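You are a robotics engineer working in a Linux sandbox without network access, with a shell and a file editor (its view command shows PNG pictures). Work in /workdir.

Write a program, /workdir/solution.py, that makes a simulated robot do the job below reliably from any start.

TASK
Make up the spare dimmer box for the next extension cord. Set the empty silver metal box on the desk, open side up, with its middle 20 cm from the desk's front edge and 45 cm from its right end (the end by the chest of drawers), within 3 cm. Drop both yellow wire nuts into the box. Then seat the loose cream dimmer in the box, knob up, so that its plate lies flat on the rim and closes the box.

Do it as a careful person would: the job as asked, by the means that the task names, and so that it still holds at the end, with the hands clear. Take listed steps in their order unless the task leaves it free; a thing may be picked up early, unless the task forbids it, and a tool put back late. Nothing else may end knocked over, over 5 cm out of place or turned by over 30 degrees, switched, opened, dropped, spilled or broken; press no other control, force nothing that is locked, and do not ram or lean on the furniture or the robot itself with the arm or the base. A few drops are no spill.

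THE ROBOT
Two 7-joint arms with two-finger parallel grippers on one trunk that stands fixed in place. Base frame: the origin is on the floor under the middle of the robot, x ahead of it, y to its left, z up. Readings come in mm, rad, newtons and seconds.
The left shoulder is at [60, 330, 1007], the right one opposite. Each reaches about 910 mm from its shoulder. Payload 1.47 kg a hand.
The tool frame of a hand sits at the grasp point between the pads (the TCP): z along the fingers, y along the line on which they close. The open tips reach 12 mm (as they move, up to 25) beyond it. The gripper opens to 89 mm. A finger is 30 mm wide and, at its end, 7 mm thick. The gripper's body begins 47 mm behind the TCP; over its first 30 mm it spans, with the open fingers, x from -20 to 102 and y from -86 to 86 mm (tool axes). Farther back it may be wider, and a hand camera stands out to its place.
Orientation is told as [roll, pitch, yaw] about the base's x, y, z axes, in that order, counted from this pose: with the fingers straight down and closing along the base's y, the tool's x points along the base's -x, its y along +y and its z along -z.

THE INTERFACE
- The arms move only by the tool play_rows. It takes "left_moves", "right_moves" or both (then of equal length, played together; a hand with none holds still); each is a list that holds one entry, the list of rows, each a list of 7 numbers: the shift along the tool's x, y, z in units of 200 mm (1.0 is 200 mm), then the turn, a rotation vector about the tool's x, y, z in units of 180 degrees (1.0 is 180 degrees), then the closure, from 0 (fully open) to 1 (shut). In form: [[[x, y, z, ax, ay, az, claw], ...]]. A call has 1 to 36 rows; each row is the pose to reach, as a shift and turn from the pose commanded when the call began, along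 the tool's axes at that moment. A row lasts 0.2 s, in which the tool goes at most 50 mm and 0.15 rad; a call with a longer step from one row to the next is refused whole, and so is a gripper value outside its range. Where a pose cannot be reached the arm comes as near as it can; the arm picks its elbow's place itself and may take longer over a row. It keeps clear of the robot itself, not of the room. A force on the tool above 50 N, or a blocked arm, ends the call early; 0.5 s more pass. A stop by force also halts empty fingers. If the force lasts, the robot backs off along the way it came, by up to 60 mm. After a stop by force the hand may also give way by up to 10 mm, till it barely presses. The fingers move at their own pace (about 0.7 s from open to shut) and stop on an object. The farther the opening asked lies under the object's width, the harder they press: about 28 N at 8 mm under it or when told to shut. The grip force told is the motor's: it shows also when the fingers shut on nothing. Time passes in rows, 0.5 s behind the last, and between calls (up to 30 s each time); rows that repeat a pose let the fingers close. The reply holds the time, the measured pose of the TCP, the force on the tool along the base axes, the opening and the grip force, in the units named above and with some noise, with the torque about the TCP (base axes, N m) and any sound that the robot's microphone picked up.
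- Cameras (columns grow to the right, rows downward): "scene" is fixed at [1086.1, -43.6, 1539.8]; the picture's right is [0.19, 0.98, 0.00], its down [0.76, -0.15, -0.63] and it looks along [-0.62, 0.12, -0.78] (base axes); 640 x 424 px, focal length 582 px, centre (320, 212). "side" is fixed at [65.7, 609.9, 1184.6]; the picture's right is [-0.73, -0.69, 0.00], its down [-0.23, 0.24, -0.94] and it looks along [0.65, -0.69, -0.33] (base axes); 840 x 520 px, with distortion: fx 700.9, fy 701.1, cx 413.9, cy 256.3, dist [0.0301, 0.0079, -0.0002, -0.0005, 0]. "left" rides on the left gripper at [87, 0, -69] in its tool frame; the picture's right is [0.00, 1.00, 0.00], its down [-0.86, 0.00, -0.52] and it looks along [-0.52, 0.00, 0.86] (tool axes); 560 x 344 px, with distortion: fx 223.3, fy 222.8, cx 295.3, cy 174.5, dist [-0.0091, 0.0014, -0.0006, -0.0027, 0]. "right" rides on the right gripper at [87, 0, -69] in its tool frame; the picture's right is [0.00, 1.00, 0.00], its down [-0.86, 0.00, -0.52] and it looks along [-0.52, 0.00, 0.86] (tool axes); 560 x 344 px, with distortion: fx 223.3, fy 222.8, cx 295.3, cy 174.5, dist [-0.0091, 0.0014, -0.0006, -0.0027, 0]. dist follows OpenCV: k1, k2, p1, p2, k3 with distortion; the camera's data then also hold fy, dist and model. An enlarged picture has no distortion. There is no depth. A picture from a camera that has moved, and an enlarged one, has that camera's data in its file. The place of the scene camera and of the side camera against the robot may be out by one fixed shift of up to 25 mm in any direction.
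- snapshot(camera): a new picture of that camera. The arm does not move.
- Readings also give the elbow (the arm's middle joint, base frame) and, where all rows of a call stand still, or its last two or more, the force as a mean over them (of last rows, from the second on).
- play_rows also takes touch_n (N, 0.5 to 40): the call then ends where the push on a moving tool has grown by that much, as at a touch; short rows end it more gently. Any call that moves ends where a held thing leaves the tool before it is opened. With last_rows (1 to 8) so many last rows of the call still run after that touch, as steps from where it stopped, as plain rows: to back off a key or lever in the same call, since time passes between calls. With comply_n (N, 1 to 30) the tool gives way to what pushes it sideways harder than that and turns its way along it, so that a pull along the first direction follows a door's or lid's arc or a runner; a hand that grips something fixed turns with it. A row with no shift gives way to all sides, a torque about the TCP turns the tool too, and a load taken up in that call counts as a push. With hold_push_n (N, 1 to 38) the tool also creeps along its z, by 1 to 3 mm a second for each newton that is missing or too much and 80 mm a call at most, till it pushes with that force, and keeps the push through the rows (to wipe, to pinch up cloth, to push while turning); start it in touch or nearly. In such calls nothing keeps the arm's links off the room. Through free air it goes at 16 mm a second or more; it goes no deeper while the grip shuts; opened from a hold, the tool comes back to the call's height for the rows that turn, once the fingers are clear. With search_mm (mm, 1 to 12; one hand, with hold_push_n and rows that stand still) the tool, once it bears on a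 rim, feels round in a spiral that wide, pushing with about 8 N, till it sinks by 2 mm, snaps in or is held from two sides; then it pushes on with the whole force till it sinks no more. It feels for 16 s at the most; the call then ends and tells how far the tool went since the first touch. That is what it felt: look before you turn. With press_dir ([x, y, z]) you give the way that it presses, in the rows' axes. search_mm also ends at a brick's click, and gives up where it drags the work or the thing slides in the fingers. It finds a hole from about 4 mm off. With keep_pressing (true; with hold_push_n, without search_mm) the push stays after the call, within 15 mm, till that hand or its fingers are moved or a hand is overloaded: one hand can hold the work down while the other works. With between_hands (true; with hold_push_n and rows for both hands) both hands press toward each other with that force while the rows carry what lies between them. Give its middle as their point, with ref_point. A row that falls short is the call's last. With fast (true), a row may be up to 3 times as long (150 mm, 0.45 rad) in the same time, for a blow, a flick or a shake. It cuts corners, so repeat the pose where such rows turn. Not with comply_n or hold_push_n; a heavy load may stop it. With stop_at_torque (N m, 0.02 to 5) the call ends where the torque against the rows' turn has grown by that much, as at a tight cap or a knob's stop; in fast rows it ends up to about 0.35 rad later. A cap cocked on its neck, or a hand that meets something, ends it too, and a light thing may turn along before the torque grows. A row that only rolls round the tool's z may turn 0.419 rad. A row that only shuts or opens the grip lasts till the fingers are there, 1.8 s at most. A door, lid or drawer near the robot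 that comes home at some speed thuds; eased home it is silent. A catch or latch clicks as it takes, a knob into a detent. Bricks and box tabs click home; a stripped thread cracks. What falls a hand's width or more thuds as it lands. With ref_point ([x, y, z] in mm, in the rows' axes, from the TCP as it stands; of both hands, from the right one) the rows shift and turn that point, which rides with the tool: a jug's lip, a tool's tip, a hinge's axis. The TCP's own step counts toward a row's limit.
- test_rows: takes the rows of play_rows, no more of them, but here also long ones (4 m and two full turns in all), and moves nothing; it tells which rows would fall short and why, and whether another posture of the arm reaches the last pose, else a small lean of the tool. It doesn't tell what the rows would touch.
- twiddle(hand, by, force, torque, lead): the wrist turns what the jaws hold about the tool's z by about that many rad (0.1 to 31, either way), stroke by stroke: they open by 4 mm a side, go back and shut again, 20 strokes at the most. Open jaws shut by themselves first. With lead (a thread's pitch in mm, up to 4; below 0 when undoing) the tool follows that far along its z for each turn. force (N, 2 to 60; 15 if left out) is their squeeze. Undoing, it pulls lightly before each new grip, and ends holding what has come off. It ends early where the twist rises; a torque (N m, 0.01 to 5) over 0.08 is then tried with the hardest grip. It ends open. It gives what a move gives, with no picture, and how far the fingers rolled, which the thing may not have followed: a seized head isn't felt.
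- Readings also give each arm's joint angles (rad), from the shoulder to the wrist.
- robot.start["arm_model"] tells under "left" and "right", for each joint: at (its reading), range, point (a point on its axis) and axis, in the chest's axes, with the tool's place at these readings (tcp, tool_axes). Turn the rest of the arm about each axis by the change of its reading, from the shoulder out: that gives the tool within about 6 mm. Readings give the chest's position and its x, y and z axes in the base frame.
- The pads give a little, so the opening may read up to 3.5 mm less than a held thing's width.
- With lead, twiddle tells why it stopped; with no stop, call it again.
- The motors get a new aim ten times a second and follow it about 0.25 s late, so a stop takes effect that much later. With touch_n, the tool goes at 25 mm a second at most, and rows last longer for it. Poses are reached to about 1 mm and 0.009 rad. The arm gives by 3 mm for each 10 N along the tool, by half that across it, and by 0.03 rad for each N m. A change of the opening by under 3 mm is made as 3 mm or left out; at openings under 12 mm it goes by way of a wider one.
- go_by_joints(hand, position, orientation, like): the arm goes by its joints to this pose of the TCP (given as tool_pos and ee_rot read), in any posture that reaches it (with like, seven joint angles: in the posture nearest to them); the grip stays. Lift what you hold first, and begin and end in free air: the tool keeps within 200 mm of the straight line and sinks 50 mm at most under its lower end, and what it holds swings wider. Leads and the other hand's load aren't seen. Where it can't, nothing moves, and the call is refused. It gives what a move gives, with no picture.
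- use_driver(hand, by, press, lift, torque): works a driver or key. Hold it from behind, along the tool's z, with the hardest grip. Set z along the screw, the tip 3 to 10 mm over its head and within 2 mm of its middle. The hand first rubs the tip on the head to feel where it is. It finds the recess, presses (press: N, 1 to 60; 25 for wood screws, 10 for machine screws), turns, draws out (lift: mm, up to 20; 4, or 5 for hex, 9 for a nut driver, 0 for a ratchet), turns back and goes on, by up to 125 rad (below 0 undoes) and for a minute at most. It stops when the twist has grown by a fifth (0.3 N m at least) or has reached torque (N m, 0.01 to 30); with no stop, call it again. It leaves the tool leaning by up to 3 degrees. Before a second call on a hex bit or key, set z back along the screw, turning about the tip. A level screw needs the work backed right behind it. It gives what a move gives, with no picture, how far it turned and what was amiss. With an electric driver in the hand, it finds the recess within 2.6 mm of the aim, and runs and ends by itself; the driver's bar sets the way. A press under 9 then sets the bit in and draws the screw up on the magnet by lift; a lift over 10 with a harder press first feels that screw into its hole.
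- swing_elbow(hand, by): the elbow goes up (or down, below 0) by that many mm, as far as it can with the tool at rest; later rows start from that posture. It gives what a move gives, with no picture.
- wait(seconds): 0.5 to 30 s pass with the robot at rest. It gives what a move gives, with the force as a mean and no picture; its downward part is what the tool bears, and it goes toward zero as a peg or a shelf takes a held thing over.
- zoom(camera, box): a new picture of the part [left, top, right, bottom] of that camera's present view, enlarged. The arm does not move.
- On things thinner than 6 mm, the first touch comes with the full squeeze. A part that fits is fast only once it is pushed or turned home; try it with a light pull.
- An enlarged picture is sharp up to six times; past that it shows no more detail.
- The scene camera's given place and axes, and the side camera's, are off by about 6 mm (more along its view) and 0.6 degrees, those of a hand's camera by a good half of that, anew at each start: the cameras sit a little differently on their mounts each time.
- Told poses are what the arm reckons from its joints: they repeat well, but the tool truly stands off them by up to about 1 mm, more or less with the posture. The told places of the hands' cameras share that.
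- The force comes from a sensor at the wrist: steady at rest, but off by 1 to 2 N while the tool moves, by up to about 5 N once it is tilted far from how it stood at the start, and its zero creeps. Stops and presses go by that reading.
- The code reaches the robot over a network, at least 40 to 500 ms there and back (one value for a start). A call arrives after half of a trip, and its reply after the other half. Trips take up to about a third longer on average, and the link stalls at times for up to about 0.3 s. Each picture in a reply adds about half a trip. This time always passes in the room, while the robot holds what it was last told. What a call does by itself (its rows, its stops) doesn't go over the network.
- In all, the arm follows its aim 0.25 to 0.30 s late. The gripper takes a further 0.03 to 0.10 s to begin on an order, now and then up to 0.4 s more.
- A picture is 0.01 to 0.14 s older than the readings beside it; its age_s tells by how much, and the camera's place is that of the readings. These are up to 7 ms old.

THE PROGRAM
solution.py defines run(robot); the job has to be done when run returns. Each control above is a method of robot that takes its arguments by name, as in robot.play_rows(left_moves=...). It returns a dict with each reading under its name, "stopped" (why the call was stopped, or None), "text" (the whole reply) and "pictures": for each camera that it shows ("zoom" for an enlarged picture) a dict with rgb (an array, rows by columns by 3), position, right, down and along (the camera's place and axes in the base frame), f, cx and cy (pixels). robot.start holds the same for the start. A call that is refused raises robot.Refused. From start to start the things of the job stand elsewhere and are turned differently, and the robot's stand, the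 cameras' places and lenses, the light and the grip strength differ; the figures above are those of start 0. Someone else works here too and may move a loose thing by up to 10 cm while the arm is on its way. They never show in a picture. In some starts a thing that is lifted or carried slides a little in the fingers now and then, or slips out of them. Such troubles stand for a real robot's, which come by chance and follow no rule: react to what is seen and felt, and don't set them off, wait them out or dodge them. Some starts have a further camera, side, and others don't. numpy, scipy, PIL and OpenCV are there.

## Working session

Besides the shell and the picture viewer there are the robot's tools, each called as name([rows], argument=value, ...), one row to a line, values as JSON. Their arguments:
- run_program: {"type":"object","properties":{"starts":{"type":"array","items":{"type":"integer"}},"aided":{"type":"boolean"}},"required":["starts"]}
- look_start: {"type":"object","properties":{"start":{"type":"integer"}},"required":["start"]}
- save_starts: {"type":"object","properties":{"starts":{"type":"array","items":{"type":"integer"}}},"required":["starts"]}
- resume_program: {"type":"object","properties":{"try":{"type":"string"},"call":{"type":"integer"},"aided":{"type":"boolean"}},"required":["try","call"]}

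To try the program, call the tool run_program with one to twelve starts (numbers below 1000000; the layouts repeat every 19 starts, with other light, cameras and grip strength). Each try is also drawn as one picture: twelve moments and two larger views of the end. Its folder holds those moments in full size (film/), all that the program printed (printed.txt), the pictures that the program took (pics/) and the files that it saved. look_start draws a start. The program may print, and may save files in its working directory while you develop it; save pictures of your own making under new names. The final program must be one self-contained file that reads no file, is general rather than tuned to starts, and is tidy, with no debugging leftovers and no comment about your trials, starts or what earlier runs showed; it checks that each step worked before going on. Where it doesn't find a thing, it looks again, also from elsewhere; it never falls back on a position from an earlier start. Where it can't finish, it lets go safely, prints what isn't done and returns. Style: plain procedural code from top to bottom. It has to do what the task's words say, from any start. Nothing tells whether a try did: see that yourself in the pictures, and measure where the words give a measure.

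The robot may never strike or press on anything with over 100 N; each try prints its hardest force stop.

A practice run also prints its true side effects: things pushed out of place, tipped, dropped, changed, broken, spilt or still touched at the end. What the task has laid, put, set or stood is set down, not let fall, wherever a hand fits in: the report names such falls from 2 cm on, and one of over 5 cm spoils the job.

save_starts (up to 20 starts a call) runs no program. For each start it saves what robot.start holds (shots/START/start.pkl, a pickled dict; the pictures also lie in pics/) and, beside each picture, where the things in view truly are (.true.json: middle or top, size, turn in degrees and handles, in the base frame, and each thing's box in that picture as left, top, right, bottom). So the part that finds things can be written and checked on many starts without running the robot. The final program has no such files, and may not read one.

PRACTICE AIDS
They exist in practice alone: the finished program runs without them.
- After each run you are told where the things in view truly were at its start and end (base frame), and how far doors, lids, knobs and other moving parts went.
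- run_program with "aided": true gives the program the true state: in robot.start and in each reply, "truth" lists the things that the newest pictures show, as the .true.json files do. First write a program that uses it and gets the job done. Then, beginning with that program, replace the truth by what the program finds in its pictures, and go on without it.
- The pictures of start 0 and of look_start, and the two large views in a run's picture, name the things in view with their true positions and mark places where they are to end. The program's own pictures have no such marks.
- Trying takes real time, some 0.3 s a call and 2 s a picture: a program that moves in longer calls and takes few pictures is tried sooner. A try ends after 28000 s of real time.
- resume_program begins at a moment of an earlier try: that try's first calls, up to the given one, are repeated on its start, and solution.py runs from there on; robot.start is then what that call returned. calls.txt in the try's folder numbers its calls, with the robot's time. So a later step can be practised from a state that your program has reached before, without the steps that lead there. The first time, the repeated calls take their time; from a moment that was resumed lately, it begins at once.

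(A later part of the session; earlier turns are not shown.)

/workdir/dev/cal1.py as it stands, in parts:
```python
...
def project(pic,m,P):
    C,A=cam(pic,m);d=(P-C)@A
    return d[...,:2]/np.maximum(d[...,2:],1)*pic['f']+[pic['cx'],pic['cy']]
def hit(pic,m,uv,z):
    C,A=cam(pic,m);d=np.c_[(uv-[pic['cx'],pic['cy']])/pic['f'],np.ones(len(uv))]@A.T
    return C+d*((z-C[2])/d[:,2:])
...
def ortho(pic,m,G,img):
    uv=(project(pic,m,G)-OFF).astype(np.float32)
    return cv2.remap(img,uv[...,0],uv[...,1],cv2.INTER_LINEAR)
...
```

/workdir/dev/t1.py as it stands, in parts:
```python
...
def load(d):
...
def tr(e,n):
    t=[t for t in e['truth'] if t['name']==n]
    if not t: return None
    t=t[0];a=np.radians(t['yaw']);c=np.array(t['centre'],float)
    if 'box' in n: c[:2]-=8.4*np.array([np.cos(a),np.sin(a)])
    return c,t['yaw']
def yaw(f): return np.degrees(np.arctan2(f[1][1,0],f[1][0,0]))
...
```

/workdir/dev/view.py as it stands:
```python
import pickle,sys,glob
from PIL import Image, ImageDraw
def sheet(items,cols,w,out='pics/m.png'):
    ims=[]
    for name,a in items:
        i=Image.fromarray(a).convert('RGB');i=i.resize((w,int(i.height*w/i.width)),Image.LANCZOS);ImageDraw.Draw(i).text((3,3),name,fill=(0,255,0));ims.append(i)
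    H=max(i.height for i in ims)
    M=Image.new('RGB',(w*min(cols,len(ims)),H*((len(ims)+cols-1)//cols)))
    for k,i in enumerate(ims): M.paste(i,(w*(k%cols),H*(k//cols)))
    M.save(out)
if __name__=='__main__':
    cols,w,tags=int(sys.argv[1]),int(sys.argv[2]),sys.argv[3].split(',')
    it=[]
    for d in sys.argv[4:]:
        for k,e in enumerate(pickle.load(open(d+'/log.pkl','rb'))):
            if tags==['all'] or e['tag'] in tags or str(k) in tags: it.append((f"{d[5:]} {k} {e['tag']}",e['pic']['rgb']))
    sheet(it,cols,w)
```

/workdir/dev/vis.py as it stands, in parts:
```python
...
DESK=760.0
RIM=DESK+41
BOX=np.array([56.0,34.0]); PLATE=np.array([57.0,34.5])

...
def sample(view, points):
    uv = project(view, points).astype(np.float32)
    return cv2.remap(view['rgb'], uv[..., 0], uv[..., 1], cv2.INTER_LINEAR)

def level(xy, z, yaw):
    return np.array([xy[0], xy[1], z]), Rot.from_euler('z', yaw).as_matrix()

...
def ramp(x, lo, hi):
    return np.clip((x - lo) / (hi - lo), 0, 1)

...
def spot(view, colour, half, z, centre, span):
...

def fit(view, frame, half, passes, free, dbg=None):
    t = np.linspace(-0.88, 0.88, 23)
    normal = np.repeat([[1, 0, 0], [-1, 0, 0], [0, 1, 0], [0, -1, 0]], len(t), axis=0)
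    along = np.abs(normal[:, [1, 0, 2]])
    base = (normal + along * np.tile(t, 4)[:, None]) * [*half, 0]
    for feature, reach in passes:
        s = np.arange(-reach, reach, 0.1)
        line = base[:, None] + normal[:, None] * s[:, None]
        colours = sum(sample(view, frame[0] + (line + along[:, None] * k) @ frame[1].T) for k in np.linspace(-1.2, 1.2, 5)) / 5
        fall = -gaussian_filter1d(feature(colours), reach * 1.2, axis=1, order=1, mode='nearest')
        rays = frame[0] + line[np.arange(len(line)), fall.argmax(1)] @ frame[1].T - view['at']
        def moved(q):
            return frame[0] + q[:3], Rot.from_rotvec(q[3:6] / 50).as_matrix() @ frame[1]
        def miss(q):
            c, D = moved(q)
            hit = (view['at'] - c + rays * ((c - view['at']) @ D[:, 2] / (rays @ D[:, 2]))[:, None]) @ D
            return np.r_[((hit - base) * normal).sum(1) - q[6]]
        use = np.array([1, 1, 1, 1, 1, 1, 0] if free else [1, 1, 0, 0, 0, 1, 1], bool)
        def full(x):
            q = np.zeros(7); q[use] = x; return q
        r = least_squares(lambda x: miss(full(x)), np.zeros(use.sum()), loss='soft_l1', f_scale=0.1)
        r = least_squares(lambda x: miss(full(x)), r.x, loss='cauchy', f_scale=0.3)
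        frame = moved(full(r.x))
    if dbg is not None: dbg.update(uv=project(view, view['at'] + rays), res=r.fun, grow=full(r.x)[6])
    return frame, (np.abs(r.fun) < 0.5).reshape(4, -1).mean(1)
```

View /workdir/pics/m.png

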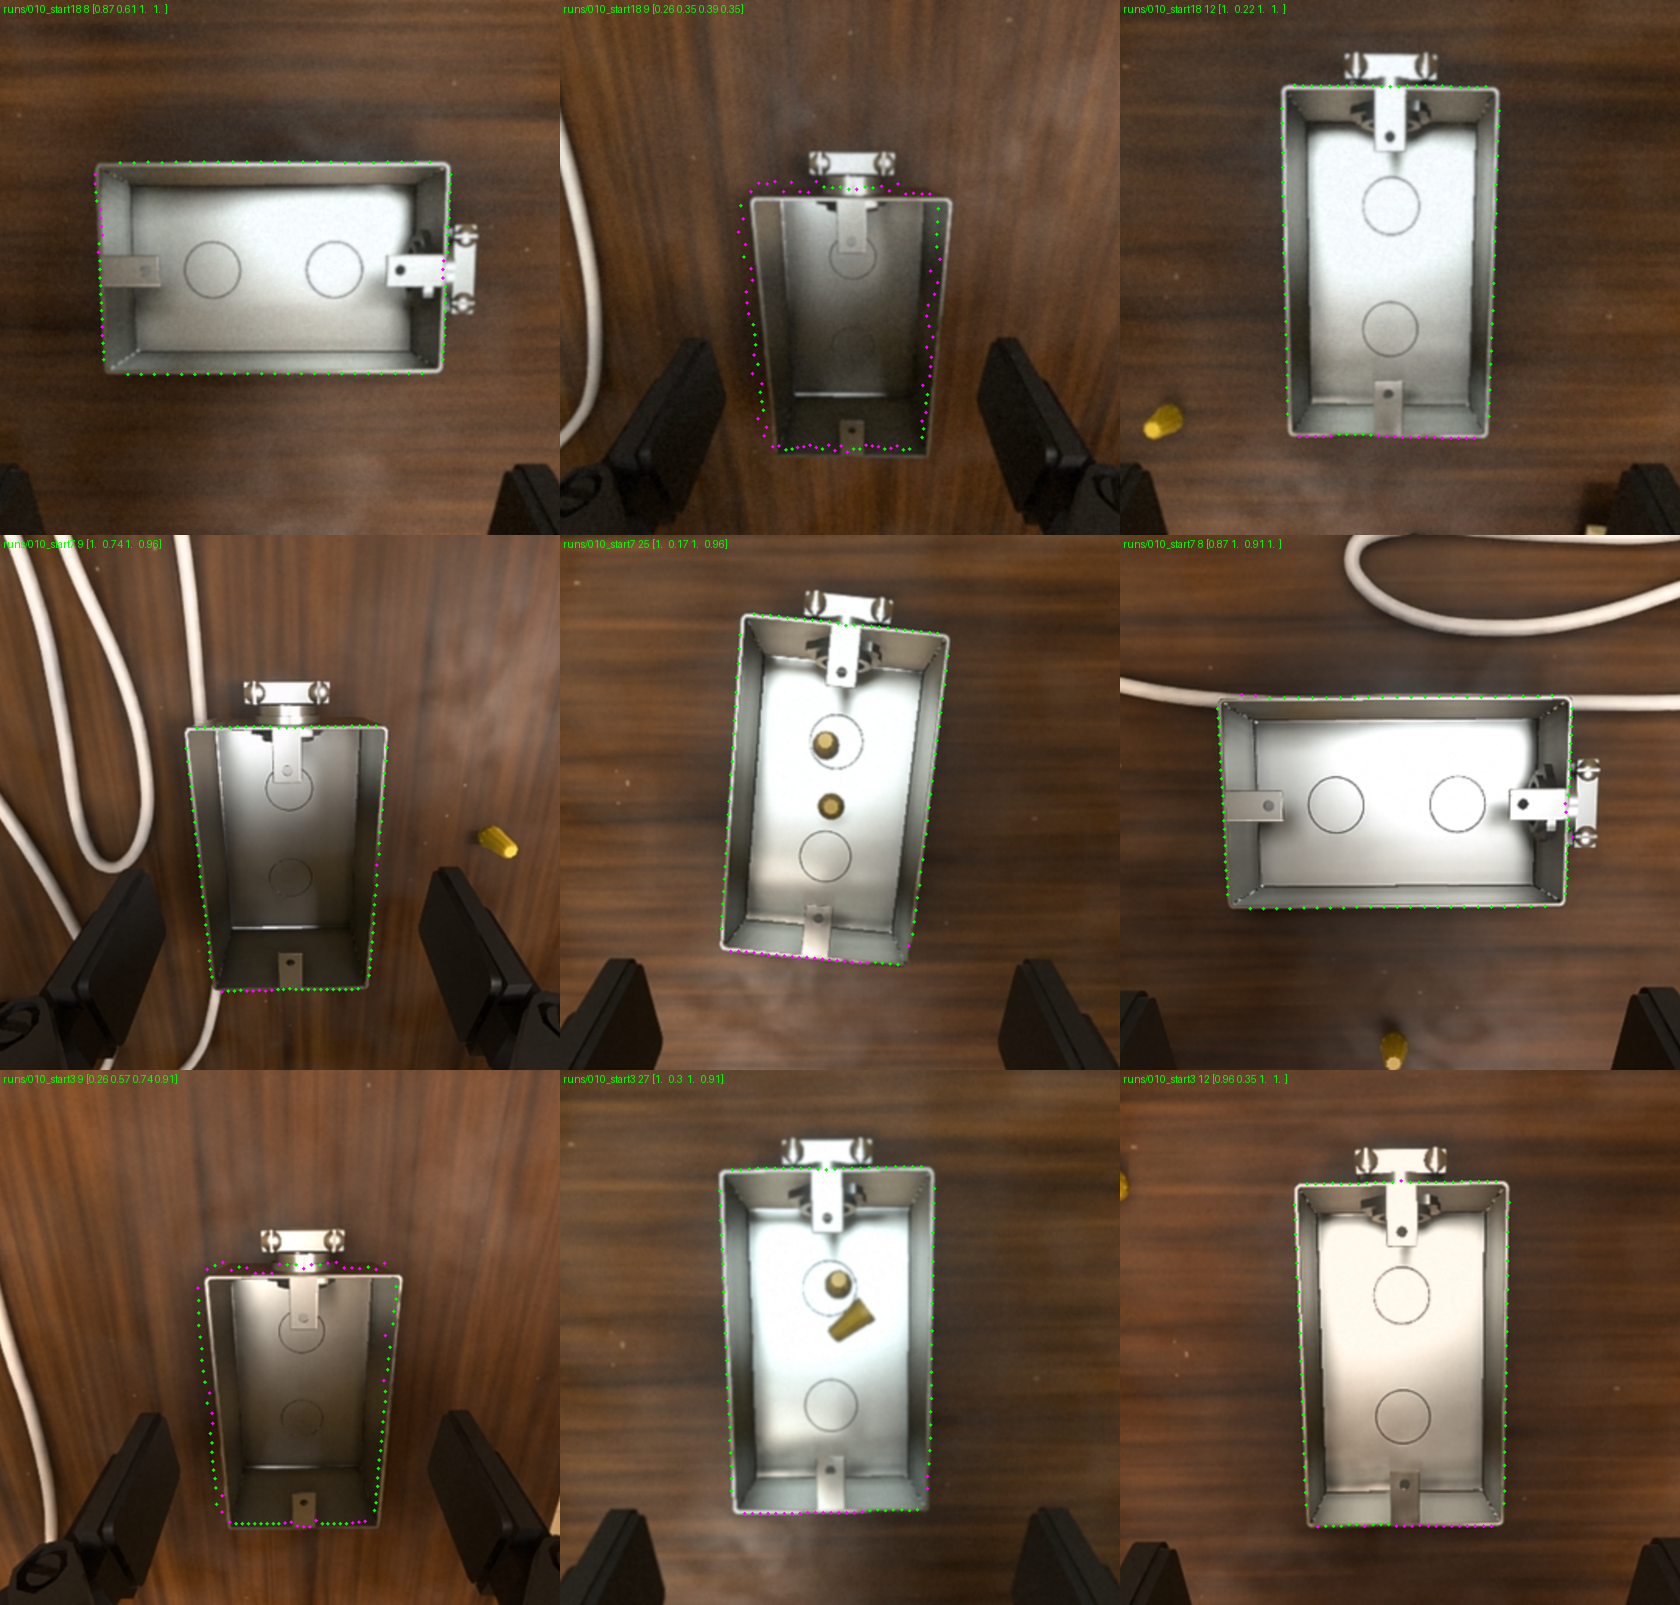

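```bash
cd /workdir && cat > dev/cal2.py <<'E'
import sys
sys.argv=sys.argv[:1]
from cal1 import *
import cal1
def matches(pics,m,y0,reach):
        X,Y=np.meshgrid(np.arange(400,800,1.),np.arange(y0-300,y0+300,1.),indexing='ij')
        G=np.dstack([X,Y,np.full(X.shape,760)])
        O=[];M=[]
        for p in pics:
            o=ortho(p,m,G,np.log(p['rgb'][...,0].astype(np.float32)+10))
            O.append(cv2.GaussianBlur(o,(0,0),1.2)-cv2.GaussianBlur(o,(0,0),5))
            M.append(cv2.erode((ortho(p,m,G,wood2(p['rgb']).astype(np.float32))>0.5).astype(np.uint8),np.ones((13,13))))
        D=[]
        for i,j in itertools.combinations(range(len(pics)),2):
            a=[];b=[];W=[]
            for r in range(45,355,25):
                for c in range(55,545,35):
                    s=np.s_[r-22:r+23,c-32:c+33]
                    if (M[i][s]&M[j][s]).mean()<0.97: continue
                    n=cv2.matchTemplate(O[j][r-22-reach:r+23+reach,c-32-reach:c+33+reach],O[i][s],cv2.TM_CCOEFF_NORMED)
                    u,v=np.unravel_index(n.argmax(),n.shape)
                    if n[u,v]<0.6 or min(u,v)==0 or max(u,v)==2*reach: continue
                    g=np.array([n[u+1,v]-n[u-1,v],n[u,v+1]-n[u,v-1]])/2
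                    x=(n[u+1,v+1]+n[u-1,v-1]-n[u+1,v-1]-n[u-1,v+1])/4
                    H=-np.array([[n[u+1,v]+n[u-1,v]-2*n[u,v],x],[x,n[u,v+1]+n[u,v-1]-2*n[u,v]]])
                    if np.linalg.eigvalsh(H)[0]<1e-4: continue
                    d=np.linalg.solve(H,g)+[u-reach,v-reach]
                    a.append(G[r,c]);b.append(G[r,c]+[*d,0]);W.append(np.linalg.cholesky(H/0.15).T)
            if a: D.append((i,j,project(pics[i],m,np.array(a)),project(pics[j],m,np.array(b)),np.array(W)))
        return D
def wood2(rgb):
    r,g,b=cv2.GaussianBlur(rgb.astype(np.float32),(0,0),1.0).transpose(2,0,1)+2
    return (r-g>1.0*(g-b))&(r>1.1*g)&(r>40)
if __name__=='__main__':
  MM=pickle.load(open('dev/mounts.pkl','rb'))
  for d in sorted(glob.glob('runs/010*')):
    L=pickle.load(open(d+'/log.pkl','rb'))
    for h,y0 in (('right',-180),('left',280)):
        pics=[e['pic'] for e in L[:8] if e['hand']==h]
        m=MM[d,h];D=matches(pics,m,y0,5)
        o=f'{d[9:]} {h[0]} {[len(x[2]) for x in D]}'
        for mode,n in (('base',0),('intr',3),('off',12),('rot',12)):
            def res(q):
                P=[dict(p) for p in pics]
                for k,p in enumerate(P):
                    if mode=='intr': p['f']+=q[6];p['cx']+=q[7];p['cy']+=q[8]
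                    if mode=='off': p['position']=p['position']+q[6+3*k:9+3*k]
                    if mode=='rot':
                        R=Rot.from_rotvec(q[6+3*k:9+3*k]/500)
                        for a in('right','down','along'): p[a]=R.apply(p[a])
                e=[np.einsum('nij,nj->ni',W,(hit(P[i],q,a,760)-hit(P[j],q,b,760))[:,:2]).ravel() for i,j,a,b,W in D]
                return np.concatenate(e+[q[:6]*0.03,q[6:]*0.3])
            s=least_squares(res,np.r_[m[:6],np.zeros(n)],loss='soft_l1',f_scale=0.3)
            o+=f' | {mode} {np.median(np.abs(s.fun)):.3f} '+(str(s.x[:6].round(1)) if mode in('base','off') else str(s.x[6:].round(1)) if mode=='intr' else '')
        print(o)
E
python3 dev/cal2.py
```

```text
start12 r [47, 70, 76, 46, 43, 82] | base 0.070 [-1.8  0.  -6.3  3.3  0.4 -0.2] | intr 0.049 [0.1 0.3 0.9] | off 0.046 [-1.8  0.1 -5.7  3.4 -0.5  3.3] | rot 0.039 
start12 l [60, 80, 86, 59, 62, 101] | base 0.112 [-2.5 -2.1 -4.   1.1  0.3  3.3] | intr 0.051 [ 1.6 -0.1  2.8] | off 0.048 [-2.3 -1.5 -4.1  2.   2.5 -6.5] | rot 0.043 
start14 r [23, 40, 51, 19, 25, 53] | base 0.077 [-1.6  0.1  8.4 -2.4 -1.6 -1.6] | intr 0.068 [ 0.5 -0.2  1. ] | off 0.059 [-1.1  0.3  8.5 -2.1 -2.5 -0.7] | rot 0.052 
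start14 l [21, 44, 49, 25, 25, 74] | base 0.076 [ 1.8 -1.   3.3 -0.4 -2.4  3.1] | intr 0.058 [ 2.  -0.4  1.5] | off 0.051 [ 1.6 -0.3  2.7  0.7 -0.2 -4.7] | rot 0.043 
start18 r [50, 62, 78, 46, 54, 85] | base 0.046 [ 1.5  0.5 -5.4  0.6  1.2 -1.3] | intr 0.046 [ 0.  -0.4  0.6] | off 0.044 [ 2.   0.7 -4.9  1.1 -0.3  2.2] | rot 0.035 
start18 l [22, 39, 37, 27, 30, 57] | base 0.091 [ 2.4 -1.1 -1.1  0.4  0.2 -2.1] | intr 0.085 [-0.3  0.5  0.2] | off 0.088 [ 2.3 -1.4  0.1  0.2  0.7 -3.5] | rot 0.089 
start2 r [72, 84, 102, 71, 80, 110] | base 0.178 [ 4.1  0.4 -1.7 -1.  -3.1 -5.9] | intr 0.118 [2.4 0.9 3.6] | off 0.080 [ 2.4  1.5  0.2  0.9 -3.1  2.5] | rot 0.080 
start2 l [53, 77, 82, 62, 66, 110] | base 0.062 [ 0.  -1.   6.9  4.2  0.8  1.1] | intr 0.060 [0.1 0.3 0.3] | off 0.051 [-0.2 -1.   7.4  4.3  1.4 -0.1] | rot 0.047 
start3 r [32, 36, 39, 40, 42, 61] | base 0.151 [-0.2 -2.1 -3.1  5.9 -0.2  1.6] | intr 0.117 [-3.2 -0.9 -1.9] | off 0.062 [-0.4 -2.3 -2.   6.1  1.7 -1.7] | rot 0.061 
start3 l [36, 45, 54, 44, 50, 86] | base 0.084 [-1.6 -3.3 -2.2 -2.3 -0.2  2.9] | intr 0.082 [ 1.   0.  -0.1] | off 0.057 [-2.  -2.8 -1.4 -1.1  0.4  1.4] | rot 0.051 
start5 r [36, 54, 66, 32, 34, 71] | base 0.071 [-0.8  1.2 -5.7 -1.1  0.8 -0.3] | intr 0.049 [1.3 0.3 0.9] | off 0.045 [-0.7  1.3 -5.4 -0.7  0.   1.5] | rot 0.045 
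start5 l [62, 87, 90, 64, 67, 108] | base 0.056 [ 3.1  2.8  2.   0.  -2.3  3.2] | intr 0.051 [ 0.5 -0.   0.4] | off 0.045 [ 3.   3.1  2.1  0.4 -1.9  1.9] | rot 0.040 
start6 r [46, 58, 79, 40, 57, 80] | base 0.074 [-0.6  0.7 -3.8 -1.4  2.9 -4.6] | intr 0.059 [0.4 0.1 1. ] | off 0.061 [-0.6  0.9 -2.9 -1.   2.2 -2.2] | rot 0.051 
start6 l [53, 67, 72, 60, 66, 102] | base 0.077 [ 2.5  0.3  2.6  1.  -0.9  2.2] | intr 0.068 [-0.7  0.1  0. ] | off 0.052 [ 2.7 -0.1  3.6  0.8 -0.7  1.6] | rot 0.051 
start7 r [52, 64, 85, 43, 60, 92] | base 0.077 [ 1.7 -0.4 -7.7 -1.  -1.6 -0.6] | intr 0.066 [0.7 0.4 0.8] | off 0.052 [ 2.   0.1 -7.1 -0.  -2.5  1.5] | rot 0.049 
start7 l [53, 76, 84, 61, 67, 112] | base 0.048 [1.7 0.7 0.7 1.4 1.1 5.6] | intr 0.039 [0.1 0.2 0.7] | off 0.047 [1.6 0.4 1.2 1.5 0.6 8.7] | rot 0.033 
```

```bash
cd /workdir && cat > dev/cal3.py <<'E'
from cal2 import *
MM=pickle.load(open('dev/mounts.pkl','rb'))
for d in sorted(glob.glob('runs/010*')):
    L=pickle.load(open(d+'/log.pkl','rb'))
    for h,y0 in (('right',-180),('left',280)):
        pics=[e['pic'] for e in L[:8] if e['hand']==h]
        m=MM[d,h];D=matches(pics,m,y0,5)
        def res(q):
            P=[dict(p,position=p['position']+q[6+3*k:9+3*k]) for k,p in enumerate(pics)]
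            e=[np.einsum('nij,nj->ni',W,(hit(P[i],q,a,760)-hit(P[j],q,b,760))[:,:2]).ravel()/0.3 for i,j,a,b,W in D]
            return np.concatenate(e+[q[:6]/[2,2,5,2,2,2],q[6:]/0.7])
        s=least_squares(res,np.r_[m[:6],np.zeros(12)],loss='soft_l1',f_scale=1.5)
        print(d,h[0],s.x[:6].round(1),s.x[6:].round(1),np.sqrt(np.diag(np.linalg.inv(s.jac.T@s.jac)))[:6].round(1))
        MM[d,h]=s.x[:6]
pickle.dump(MM,open('dev/mounts.pkl','wb'))
E
python3 dev/cal3.py; python3 - <<'E'
import re
s=open('/workdir/dev/vis.py').read()
i=s.index('def fit(')
s=s[:i]+'''def fit(view, frame, half, channel, reach=6.0, free=False, beyond=-99, dbg=None):
    t = np.linspace(-0.9, 0.9, 25)
    normal = np.repeat([[1, 0, 0], [-1, 0, 0], [0, 1, 0], [0, -1, 0]], len(t), axis=0)
    base = (normal + np.abs(normal[:, [1, 0, 2]]) * np.tile(t, 4)[:, None]) * [*half, 0]
    normal, base = normal[base[:, 0] > beyond], base[base[:, 0] > beyond]
    each = np.arange(len(base))

    def steps(s, blur):
        line = base[:, None] + normal[:, None] * s[:, None]
        seen = sum(sample(view, frame[0] + (line + normal[:, None, [1, 0, 2]] * k) @ frame[1].T) for k in np.linspace(-1.2, 1.2, 5))[..., channel] / 5
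        return -gaussian_filter1d(seen, blur, order=1, mode='nearest') / (s[1] - s[0]), gaussian_filter1d(seen, blur, mode='nearest')

    def moved(q):
        return frame[0] + frame[1] @ q[:3], frame[1] @ Rot.from_rotvec(q[3:] / 50).as_matrix()

    s = np.arange(-2 * reach - 2, 2 * reach + 2, 0.25)
    fall, light = steps(s, 2.5)
    edge = cv2.dilate(np.clip(fall / (light + 15), 0, 0.2), np.ones((1, 5)))
    d = np.arange(-reach, reach + 0.1, 0.75)
    tries = np.stack(np.meshgrid(d, d, 0, 0, 0, d * 0.8), -1).reshape(-1, 6)
    shift = tries @ np.c_[normal, np.cross(base, normal) / 50].T
    frame = moved(tries[edge[each, np.rint((shift - s[0]) * 4).astype(int)].sum(1).argmax()])
    for width in (2.5, 1.5) if free else (1.5,):
        s = np.arange(-width, width, 0.05)
        rays = frame[0] + (base + normal * s[steps(s, 5)[0].argmax(1), None]) @ frame[1].T - view['at']

        def miss(q):
            c, D = moved(q)
            hit = (view['at'] - c + rays * ((c - view['at']) @ D[:, 2] / (rays @ D[:, 2]))[:, None]) @ D
            return np.r_[((hit - base) * normal).sum(1), 0.05 * q[2], (0.02 if free else 50) * q[3:5]]
        best = least_squares(miss, np.zeros(6), loss='soft_l1', f_scale=0.15)
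        frame = moved(best.x)
    if dbg is not None: dbg.update(uv=project(view, view['at'] + rays), res=best.fun[:-3])
    return frame, np.mean(np.abs(best.fun[:-3]) < 0.4)
'''
open('/workdir/dev/vis.py','w').write(s)
E
cat > dev/t3.py <<'E'
from t1 import *
for d in sorted(glob.glob('runs/010*')):
    L=load(d); print(d)
    for k,e in enumerate(L):
        v=e['view']
        t=tr(e,'galvanized metal box')
        if e['tag'] in('box_top','box_near') and (k<13 or L[k+1]['tag']=='dim_top'):
            dbg={}
            f,q=fit(v,level(t[0]+[2,-2,0],RIM,np.radians(t[1]+2)),BOX,2,dbg=dbg)
            q2=max(fit(v,level(t[0]+o,RIM,np.radians(t[1])),BOX,2)[1] for o in ([20,0,0],[0,20,0],[-30,0,0],[0,-30,0],[60,50,0]))
            print(f"  {k} {e['tag']} {e['hand'][0]} {(f[0]-t[0])[:2]} z {f[0][2]-RIM:.1f} {(yaw(f)-t[1]+90)%180-90:.1f} q {q} wrong {q2} {np.median(dbg['res'].reshape(4,-1),1)}")
E
python3 dev/t3.py
```

```text
runs/010_start12 r [-1.9  0.1 -5.8  3.4 -0.1  2.1] [-0.3  0.   0.1  0.2 -0.3  0.2  0.2  0.   0.1 -0.1  0.3 -0.2] [0.5 0.5 1.3 0.3 0.5 1.3]
runs/010_start12 l [-2.1 -1.3 -4.4  2.   1.7 -4.3] [-0.6 -0.   0.   0.7  0.2  0.6  0.5 -0.1 -0.3 -0.6 -0.1 -0.5] [0.5 0.6 1.5 0.3 0.5 1.5]
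runs/010_start14 r [-1.1  0.3  8.2 -2.1 -2.5 -0.7] [ 0.1 -0.1 -0.1 -0.1  0.2  0.5  0.2  0.3 -0.2 -0.2 -0.3 -0.2] [0.5 0.5 1.3 0.3 0.5 1.4]
runs/010_start14 l [ 1.6 -0.2  2.5  0.7 -0.9 -2.6] [-0.3  0.3  0.1  0.4 -0.2  0.3  0.4  0.  -0.3 -0.7 -0.2 -0.3] [0.5 0.5 1.3 0.3 0.6 1.7]
runs/010_start18 r [ 1.9  0.6 -5.   1.   0.1  1.4] [-0.1  0.   0.1  0.2 -0.   0.2  0.2 -0.   0.2 -0.3  0.  -0.5] [0.5 0.5 1.3 0.3 0.5 1.1]
runs/010_start18 l [ 2.2 -1.3 -0.5  0.3  0.2 -1.1] [-0.   0.2 -0.1 -0.  -0.1  0.2 -0.1 -0.2  0.   0.2  0.1 -0.2] [0.5 0.6 1.3 0.4 0.6 1.8]
runs/010_start2 r [ 2.2  1.7 -1.4  0.8 -2.7  1.2] [-0.6 -0.1  0.5  1.2 -0.1  1.1  0.6 -0.4 -0.8 -1.3  0.6 -0.9] [0.5 0.6 1.7 0.2 0.4 1.1]
runs/010_start2 l [-0.2 -0.8  6.8  4.3  1.4  0. ] [ 0.  -0.1 -0.2  0.1  0.2  0.4  0.  -0.1 -0.1 -0.1  0.1 -0.1] [0.4 0.5 1.3 0.2 0.4 1.1]
runs/010_start3 r [-0.2 -2.2 -2.3  6.1  1.1 -0.3] [ 0.2  0.2 -0.3 -0.6  0.   0.4 -0.  -0.7 -0.2  0.3  0.4  0.2] [0.6 0.6 1.3 0.5 0.7 1.6]
runs/010_start3 l [-1.9 -2.6 -1.9 -1.   0.4  1.1] [-0.1 -0.1  0.2  0.  -0.2  0.2  0.4  0.1 -0.1 -0.3  0.1 -0.3] [0.4 0.5 1.3 0.2 0.4 1. ]
runs/010_start5 r [-0.8  1.3 -5.4 -0.8  0.3  0.8] [-0.  -0.2  0.1  0.1  0.2  0.5  0.1  0.  -0.1 -0.2 -0.  -0.4] [0.5 0.5 1.3 0.4 0.6 1.4]
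runs/010_start5 l [ 2.9  3.1  2.   0.3 -1.6  1.2] [ 0.1  0.   0.   0.1  0.   0.3  0.   0.1 -0.  -0.3 -0.2 -0.2] [0.4 0.5 1.3 0.2 0.4 1.2]
runs/010_start6 r [-0.5  0.9 -3.1 -1.   2.  -1.7] [-0.1 -0.1  0.   0.2  0.   0.4  0.3 -0.   0.1 -0.4  0.2 -0.5] [0.4 0.5 1.3 0.2 0.4 1.1]
runs/010_start6 l [ 2.6 -0.   3.1  0.7 -0.5  0.9] [ 0.1  0.1  0.  -0.1  0.1  0.2 -0.  -0.2 -0.2  0.   0.  -0.1] [0.5 0.5 1.3 0.2 0.4 1.4]
runs/010_start7 r [ 1.9  0.  -7.3 -0.1 -2.2  0.8] [-0.1 -0.1  0.2  0.2  0.3  0.7  0.2 -0.2 -0.2 -0.3 -0.  -0.5] [0.4 0.5 1.4 0.2 0.4 1.1]
runs/010_start7 l [1.5 0.5 0.9 1.5 0.9 7.7] [-0.1  0.1  0.   0.1 -0.2  0.2 -0.1 -0.1 -0.1  0.1  0.1 -0.2] [0.4 0.5 1.3 0.2 0.4 1.3]
runs/010_start12
  8 box_top l [-1.3  -1.26] z 1.3 0.5 q 0.95 wrong 0.55 [ 0.13  0.08 -0.18 -0.18]
  9 box_near l [-1.06 -1.44] z 1.2 0.6 q 0.85 wrong 0.63 [ 0.13  0.25 -0.23 -0.25]
  12 box_top l [-0.49 -0.5 ] z 1.3 0.1 q 0.98 wrong 0.67 [ 0.16  0.1  -0.22 -0.23]
  27 box_top r [-0.08  0.47] z -0.6 -0.8 q 0.91 wrong 0.66 [ 0.1   0.14 -0.3  -0.29]
runs/010_start14
  8 box_top l [-0.15 -0.19] z 1.3 0.2 q 0.94 wrong 0.61 [ 0.16  0.11 -0.33 -0.3 ]
  9 box_near l [ 0.12 -0.28] z 0.9 0.2 q 0.9 wrong 0.71 [ 0.11  0.09 -0.28 -0.25]
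  12 box_top l [1.23 0.75] z 0.8 0.5 q 0.91 wrong 0.7 [ 0.13  0.31 -0.23 -0.18]
  25 box_top r [2.32 0.64] z 1.0 0.3 q 0.85 wrong 0.84 [ 0.08  0.45 -0.14 -0.14]
runs/010_start18
  8 box_top l [-0.16 -0.07] z 1.1 -0.1 q 0.92 wrong 0.69 [ 0.11  0.12 -0.1  -0.13]
  9 box_near l [-0.72 -0.36] z 0.9 -0.1 q 0.87 wrong 0.7 [ 0.12  0.1  -0.18 -0.17]
  12 box_top l [0.72 0.86] z 1.2 -0.2 q 0.93 wrong 0.71 [ 0.05  0.29 -0.17 -0.14]
  25 box_top r [1.45 0.42] z 0.3 -0.3 q 0.8 wrong 0.82 [ 0.1   0.21 -0.27 -0.27]
runs/010_start2
  8 box_top l [0.84 0.1 ] z 1.4 0.0 q 0.95 wrong 0.68 [ 0.14  0.1  -0.14 -0.15]
  9 box_near l [ 0.09 -0.21] z 0.8 0.2 q 0.96 wrong 0.63 [ 0.15  0.23 -0.2  -0.19]
  12 box_top l [1.21 0.71] z 1.3 0.3 q 0.95 wrong 0.72 [ 0.09  0.26 -0.15 -0.13]
  25 box_top r [ 0.17 -0.55] z 1.3 -0.3 q 0.99 wrong 0.74 [ 0.13  0.13 -0.28 -0.28]
runs/010_start3
  8 box_top l [-0.81 -1.04] z 0.4 0.4 q 0.91 wrong 0.64 [ 0.15  0.1  -0.21 -0.2 ]
  9 box_near l [-1.31 -0.96] z 0.1 0.4 q 0.89 wrong 0.68 [ 0.11  0.22 -0.27 -0.28]
  12 box_top l [ 0.85 -0.02] z 0.4 0.5 q 0.93 wrong 0.81 [ 0.09  0.25 -0.21 -0.16]
  27 box_top r [1.72 3.24] z 1.6 0.8 q 0.86 wrong 0.74 [ 0.11  0.26 -0.13 -0.15]
runs/010_start5
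  8 box_top l [-0.32 -0.83] z 0.7 0.0 q 0.91 wrong 0.62 [ 0.08  0.18 -0.14 -0.11]
  9 box_near l [-0.05 -1.16] z 0.7 0.2 q 0.83 wrong 0.62 [ 0.09  0.05 -0.34 -0.19]
  12 box_top l [0.11 0.25] z 0.3 0.1 q 0.85 wrong 0.62 [ 0.1   0.42 -0.13 -0.1 ]
  25 box_top r [ 1.83 -1.48] z 0.6 0.0 q 0.98 wrong 0.79 [ 0.11  0.11 -0.21 -0.22]
runs/010_start6
  8 box_top l [-0.25  0.43] z 0.3 -0.0 q 0.92 wrong 0.57 [ 0.14  0.29 -0.18 -0.23]
  9 box_near l [ 0.1  -0.44] z 0.8 -0.1 q 0.89 wrong 0.64 [ 0.12  0.22 -0.32 -0.33]
  12 box_top l [1.68 0.86] z 0.3 0.1 q 0.86 wrong 0.77 [ 0.11  0.66 -0.12 -0.12]
  27 box_top r [0.2 0.5] z 1.0 -0.1 q 0.75 wrong 0.72 [ 0.08  0.41 -0.1  -0.07]
runs/010_start7
  8 box_top l [ 0.85 -1.19] z 0.7 -0.7 q 0.92 wrong 0.62 [ 0.11  0.08 -0.26 -0.17]
  9 box_near l [ 1.11 -1.69] z 0.7 -0.6 q 0.95 wrong 0.75 [ 0.11  0.15 -0.17 -0.17]
  12 box_top l [ 1.4  -0.68] z 0.1 -0.3 q 0.81 wrong 0.79 [ 0.09  0.47 -0.16 -0.14]
  25 box_top r [0.49 0.12] z 0.8 0.4 q 0.93 wrong 0.55 [ 0.12  0.23 -0.21 -0.22]
```

```bash
cd /workdir && python3 - <<'E'
s=open('/workdir/dev/vis.py').read()
s=s.replace("BOX=np.array([56.0,34.0])","BOX=np.array([56.5,34.0])")
s=s.replace("""        rays = frame[0] + (base + normal * s[steps(s, 5)[0].argmax(1), None]) @ frame[1].T - view['at']
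""","""        fall, light = steps(s, 5)
        rays = frame[0] + (base + normal * s[fall.argmax(1), None]) @ frame[1].T - view['at']
""")
s=s.replace("""    return frame, np.mean(np.abs(best.fun[:-3]) < 0.4)
""","""    good = (np.abs(best.fun[:-3]) < 0.6) & ((fall / (light + 15)).max(1) > 0.1)
    return frame, min(good[(normal == n).all(1)].mean() for n in np.unique(normal, axis=0))
""")
open('/workdir/dev/vis.py','w').write(s)
E
python3 dev/t3.py | awk '{printf "%s\n",$0}' | sed -e 's/ \[[^]]*\]$//' | head -50
cat > dev/t4.py <<'E'
from t1 import *
for d in sorted(glob.glob('runs/010*')):
    L=load(d); print(d)
    for k,e in enumerate(L):
        v=e['view']
        t=tr(e,'cream dimmer')
        if k==3:
            s,f=spot(v,cream,PLATE,DESK+24,(e['front']+150,e['right']+600),(150,600)); print('  survey',round(s,2),(f[0]-t[0])[:2])
        if e['tag'] in('dim_top','dim_near'):
            dbg={}
            s,f=spot(v,cream,PLATE,DESK+24,t[0],(120,120))
            f,q=fit(v,f,PLATE,1,free=True,dbg=dbg)
            print(f"  {k} {e['tag']} {s:.2f} {(f[0]-t[0])[:2]} z {f[0][2]-DESK:.1f} {(yaw(f)-t[1]+90)%180-90:.1f} n {np.degrees(f[1][:2,2])} q {q} {np.median(dbg['res'].reshape(4,-1),1)}")
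        if e['tag'] in('dim_held','dim_seat') and L[k-1]['tag']!='dim_held':
            dbg={}
            D=e['R']@np.diag([1,-1,-1])@Rot.from_euler('y',0.22).as_matrix()
            f=(e['p']+e['R'][:,2]*12+D[:,2]*3,D)
            f1,q=fit(v,f,PLATE,1,free=True,dbg=dbg)
            print(f"  {k} {e['tag']} vs truth {f1[0]-t[0]} vs nominal {D.T@(f1[0]-f[0])} {np.degrees(Rot.from_matrix(D.T@f1[1]).as_rotvec())} q {q} {np.median(dbg['res'].reshape(4,-1),1)}")
E
python3 dev/t4.py
```

```text
runs/010_start12
  8 box_top l [-1.3  -1.29] z 0.0 0.5 q 0.88 wrong 0.0
  9 box_near l [-1.08 -0.88] z 0.5 0.6 q 0.84 wrong 0.0
  12 box_top l [-0.48 -0.5 ] z -0.1 0.1 q 1.0 wrong 0.04
  27 box_top r [-0.07  0.47] z -1.8 -0.9 q 1.0 wrong 0.0
runs/010_start14
  8 box_top l [-0.15 -0.2 ] z -0.1 0.1 q 0.92 wrong 0.04
  9 box_near l [0.11 0.23] z 0.1 0.2 q 1.0 wrong 0.04
  12 box_top l [1.16 0.75] z -0.3 0.6 q 0.8 wrong 0.0
  25 box_top r [2.18 0.63] z 0.3 0.3 q 0.76 wrong 0.12
runs/010_start18
  8 box_top l [-0.17 -0.02] z -0.0 -0.1 q 0.88 wrong 0.16
  9 box_near l [-0.73  0.09] z 0.1 -0.0 q 0.84 wrong 0.16
  12 box_top l [0.63 0.87] z 0.1 -0.2 q 0.76 wrong 0.08
  25 box_top r [1.39 0.45] z -0.7 -0.4 q 0.96 wrong 0.0
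runs/010_start2
  8 box_top l [0.87 0.09] z 0.2 0.0 q 0.92 wrong 0.0
  9 box_near l [0.08 0.24] z 0.2 0.1 q 0.96 wrong 0.16
  12 box_top l [1.15 0.69] z 0.3 0.4 q 0.88 wrong 0.0
  25 box_top r [ 0.17 -0.54] z 0.1 -0.4 q 0.96 wrong 0.0
runs/010_start3
  8 box_top l [-0.83 -1.1 ] z -1.0 0.4 q 0.88 wrong 0.0
  9 box_near l [-1.34 -0.44] z -0.7 0.4 q 1.0 wrong 0.12
  12 box_top l [ 0.72 -0.04] z -0.7 0.6 q 1.0 wrong 0.08
  27 box_top r [1.59 3.26] z 0.8 0.7 q 0.76 wrong 0.0
runs/010_start5
  8 box_top l [-0.31 -0.73] z -0.3 0.0 q 0.8 wrong 0.04
  9 box_near l [-0.13 -0.61] z -0.1 0.0 q 0.84 wrong 0.08
  12 box_top l [-0.01  0.25] z -0.5 0.1 q 0.96 wrong 0.04
  25 box_top r [ 1.83 -1.48] z -0.6 -0.0 q 1.0 wrong 0.0
runs/010_start6
  8 box_top l [-0.25  0.54] z -0.6 0.1 q 0.92 wrong 0.04
  9 box_near l [0.12 0.08] z -0.0 -0.0 q 1.0 wrong 0.12
  12 box_top l [1.5  0.86] z -0.4 0.1 q 0.88 wrong 0.0
  27 box_top r [0.04 0.5 ] z 0.4 -0.1 q 0.64 wrong 0.0
runs/010_start7
  8 box_top l [ 0.78 -1.18] z -0.6 -0.6 q 0.88 wrong 0.12
  9 box_near l [ 1.13 -1.23] z -0.0 -0.5 q 0.96 wrong 0.08
  12 box_top l [ 1.16 -0.67] z -0.6 -0.3 q 1.0 wrong 0.04
  25 box_top r [0.45 0.16] z -0.2 0.2 q 0.84 wrong 0.04
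runs/010_start12
  survey 0.97 [-2. -1.]
  28 dim_top 0.97 [-0.83  0.21] z 21.7 -0.4 n [0.14 0.04] q 1.0 [-0.1  -0.05  0.05  0.05]
  29 dim_near 0.78 [-0.95 -0.19] z 21.7 -0.4 n [-0.33  0.47] q 1.0 [ 0.01 -0.01 -0.04 -0.04]
  30 dim_held vs truth [-1.37  0.08  8.58] vs nominal [ 0.17  0.2  -2.61] [-0.13  0.82 -0.34] q 0.76 [ 0.01  0.   -0.19 -0.15]
  35 dim_seat vs truth [ 0.73  4.2  18.05] vs nominal [0.77 4.37 0.58] [ 1.89  0.82 -1.68] q 0.12 [ 0.02  0.01 -0.04  0.01]
runs/010_start14
  survey 0.93 [1. 1.]
  26 dim_top 0.95 [ 0.58 -0.11] z 23.7 0.0 n [-0.17  0.19] q 1.0 [-0.05 -0.05  0.1   0.11]
  27 dim_near 0.79 [0.71 0.36] z 23.5 0.0 n [-0.13 -0.  ] q 1.0 [0.   0.   0.01 0.01]
  28 dim_held vs truth [ 0.95 -0.08 10.6 ] vs nominal [ 0.63 -0.58 -0.99] [-0.45  0.89 -0.07] q 0.88 [ 0.04  0.04 -0.23 -0.18]
  33 dim_seat vs truth [ 2.49  0.37 10.47] vs nominal [ 1.37  0.41 -2.92] [-0.64  0.69  0.34] q 0.44 [ 0.05  0.08 -0.11 -0.52]
runs/010_start18
  survey 0.93 [ 1. -1.]
  26 dim_top 0.95 [ 0.62 -0.27] z 22.8 0.1 n [-0.06  0.05] q 1.0 [-0.05 -0.06  0.07  0.05]
  27 dim_near 0.76 [ 1.28 -0.45] z 22.7 0.1 n [ 0.27 -0.3 ] q 1.0 [ 0.01  0.   -0.   -0.03]
  28 dim_held vs truth [ 1.02 -0.92  9.39] vs nominal [ 1.29  1.38 -1.59] [-0.19  0.48 -0.07] q 0.76 [ 0.04  0.02 -0.11 -0.15]
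  33 dim_seat vs truth [0.77 0.2  9.16] vs nominal [ 2.05  0.29 -1.63] [-0.12  0.71 -0.19] q 0.92 [ 0.05  0.04 -0.21 -0.26]
runs/010_start2
  survey 0.94 [-2. -1.]
  26 dim_top 0.95 [-1.42  0.06] z 23.8 -0.6 n [0.25 0.49] q 1.0 [-0.04 -0.05  0.05  0.05]
  27 dim_near 0.77 [-1.41  0.27] z 23.1 -0.6 n [0.47 0.27] q 1.0 [-0.    0.   -0.    0.01]
  28 dim_held vs truth [-1.35  0.32  9.98] vs nominal [-1.49  0.77 -1.01] [-2.31  0.95 -0.17] q 0.36 [ 0.01 -0.01  0.05  0.07]
  33 dim_seat vs truth [ 6.16  2.39 17.2 ] vs nominal [ 0.4   3.44 -0.72] [-0.63 -0.49 -0.07] q 0.04 [-0.    0.01 -0.05  0.05]
runs/010_start3
  survey 0.9 [2. 3.]
  28 dim_top 0.91 [1.89 2.38] z 23.7 -0.0 n [0.1  1.05] q 1.0 [-0.08 -0.06  0.09  0.1 ]
  29 dim_near 0.69 [1.52 2.85] z 24.0 -0.1 n [-0.05  0.23] q 1.0 [-0.01 -0.   -0.   -0.  ]
  30 dim_held vs truth [ 1.5   2.42 11.02] vs nominal [ 2.32 -1.16 -0.55] [2.01 1.97 0.18] q 0.04 [ 0.    0.07 -0.1  -0.01]
  35 dim_seat vs truth [ 4.65  4.87 18.05] vs nominal [2.6  2.88 0.84] [ 0.26 -1.24  1.28] q 0.08 [ 0.02 -0.01 -0.05  0.02]
runs/010_start5
  survey 0.93 [ 0. -1.]
  26 dim_top 0.90 [ 0.33 -0.73] z 22.4 -0.2 n [0.  0.6] q 1.0 [-0.05 -0.05  0.11  0.1 ]
  27 dim_near 0.80 [ 0.25 -0.96] z 22.3 -0.2 n [0.12 0.44] q 1.0 [-0.01  0.   -0.04 -0.01]
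  28 dim_held vs truth [ 0.35 -0.89  9.17] vs nominal [-1.93 -0.51 -2.72] [ 0.05  0.96 -0.51] q 0.52 [ 0.   -0.07  0.03  0.02]
  33 dim_seat vs truth [ 1.45 -0.97  9.06] vs nominal [ 1.19 -0.33 -2.41] [ 0.33  1.67 -0.63] q 0.12 [ 0.6   0.04 -0.44 -0.28]
runs/010_start6
  survey 0.89 [0. 0.]
  28 dim_top 0.95 [-1.14  0.71] z 24.0 0.0 n [-0.17  0.27] q 1.0 [-0.05 -0.05  0.1   0.1 ]
  29 dim_near 0.93 [-0.35  0.71] z 23.3 -0.0 n [ 0.54 -0.27] q 1.0 [ 0.    0.01 -0.04 -0.04]
  30 dim_held vs truth [-0.17  0.43  9.54] vs nominal [-0.92  0.11 -1.14] [-0.26  1.2  -0.12] q 0.8 [ 0.04  0.04 -0.23 -0.28]
  35 dim_seat vs truth [-0.76  1.55 10.34] vs nominal [-0.85  0.46 -1.36] [-0.5   1.06 -0.16] q 0.84 [ 0.04  0.05 -0.17 -0.36]
runs/010_start7
  survey 0.95 [-1.  1.]
  26 dim_top 0.96 [-0.1   0.14] z 23.4 -0.5 n [ 0.16 -0.29] q 1.0 [-0.   -0.   -0.01 -0.  ]
  27 dim_near 0.83 [-0.51 -0.1 ] z 22.8 -0.5 n [-0.35  0.36] q 1.0 [ 0.    0.05 -0.01 -0.03]
  28 dim_held vs truth [-0.02  0.02  9.64] vs nominal [ 0.31 -0.44 -0.87] [ 0.17  0.87 -0.34] q 0.76 [ 0.04  0.01 -0.25 -0.29]
  33 dim_seat vs truth [-0.47  0.55  9.04] vs nominal [-0.69 -0.05 -0.95] [-0.18  0.61 -0.27] q 0.92 [ 0.02  0.04 -0.19 -0.28]
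```

```bash
cd /workdir && cat > dev/t5.py <<'E'
from t1 import *
it=[];it2=[]
for d in sorted(glob.glob('runs/010*')):
    L=load(d)
    for k,e in enumerate(L):
        if e['tag']=='dim_seat':
            e=L[k-1];c=cv2.GaussianBlur(e['view']['rgb'],(0,0),0.7)[70:,170:410]
            r,g,b=np.moveaxis(c,-1,0)
            it.append((d[9:],np.vstack([np.clip(c,0,255),np.dstack([ramp(g/(r+2),.6,1.1)*255]*3),np.dstack([ramp(b/(g+2),.5,1.1)*255]*3)]).astype(np.uint8)))
sheet(it,8,240)
E
python3 dev/t5.py
```

```text
(no output)
```

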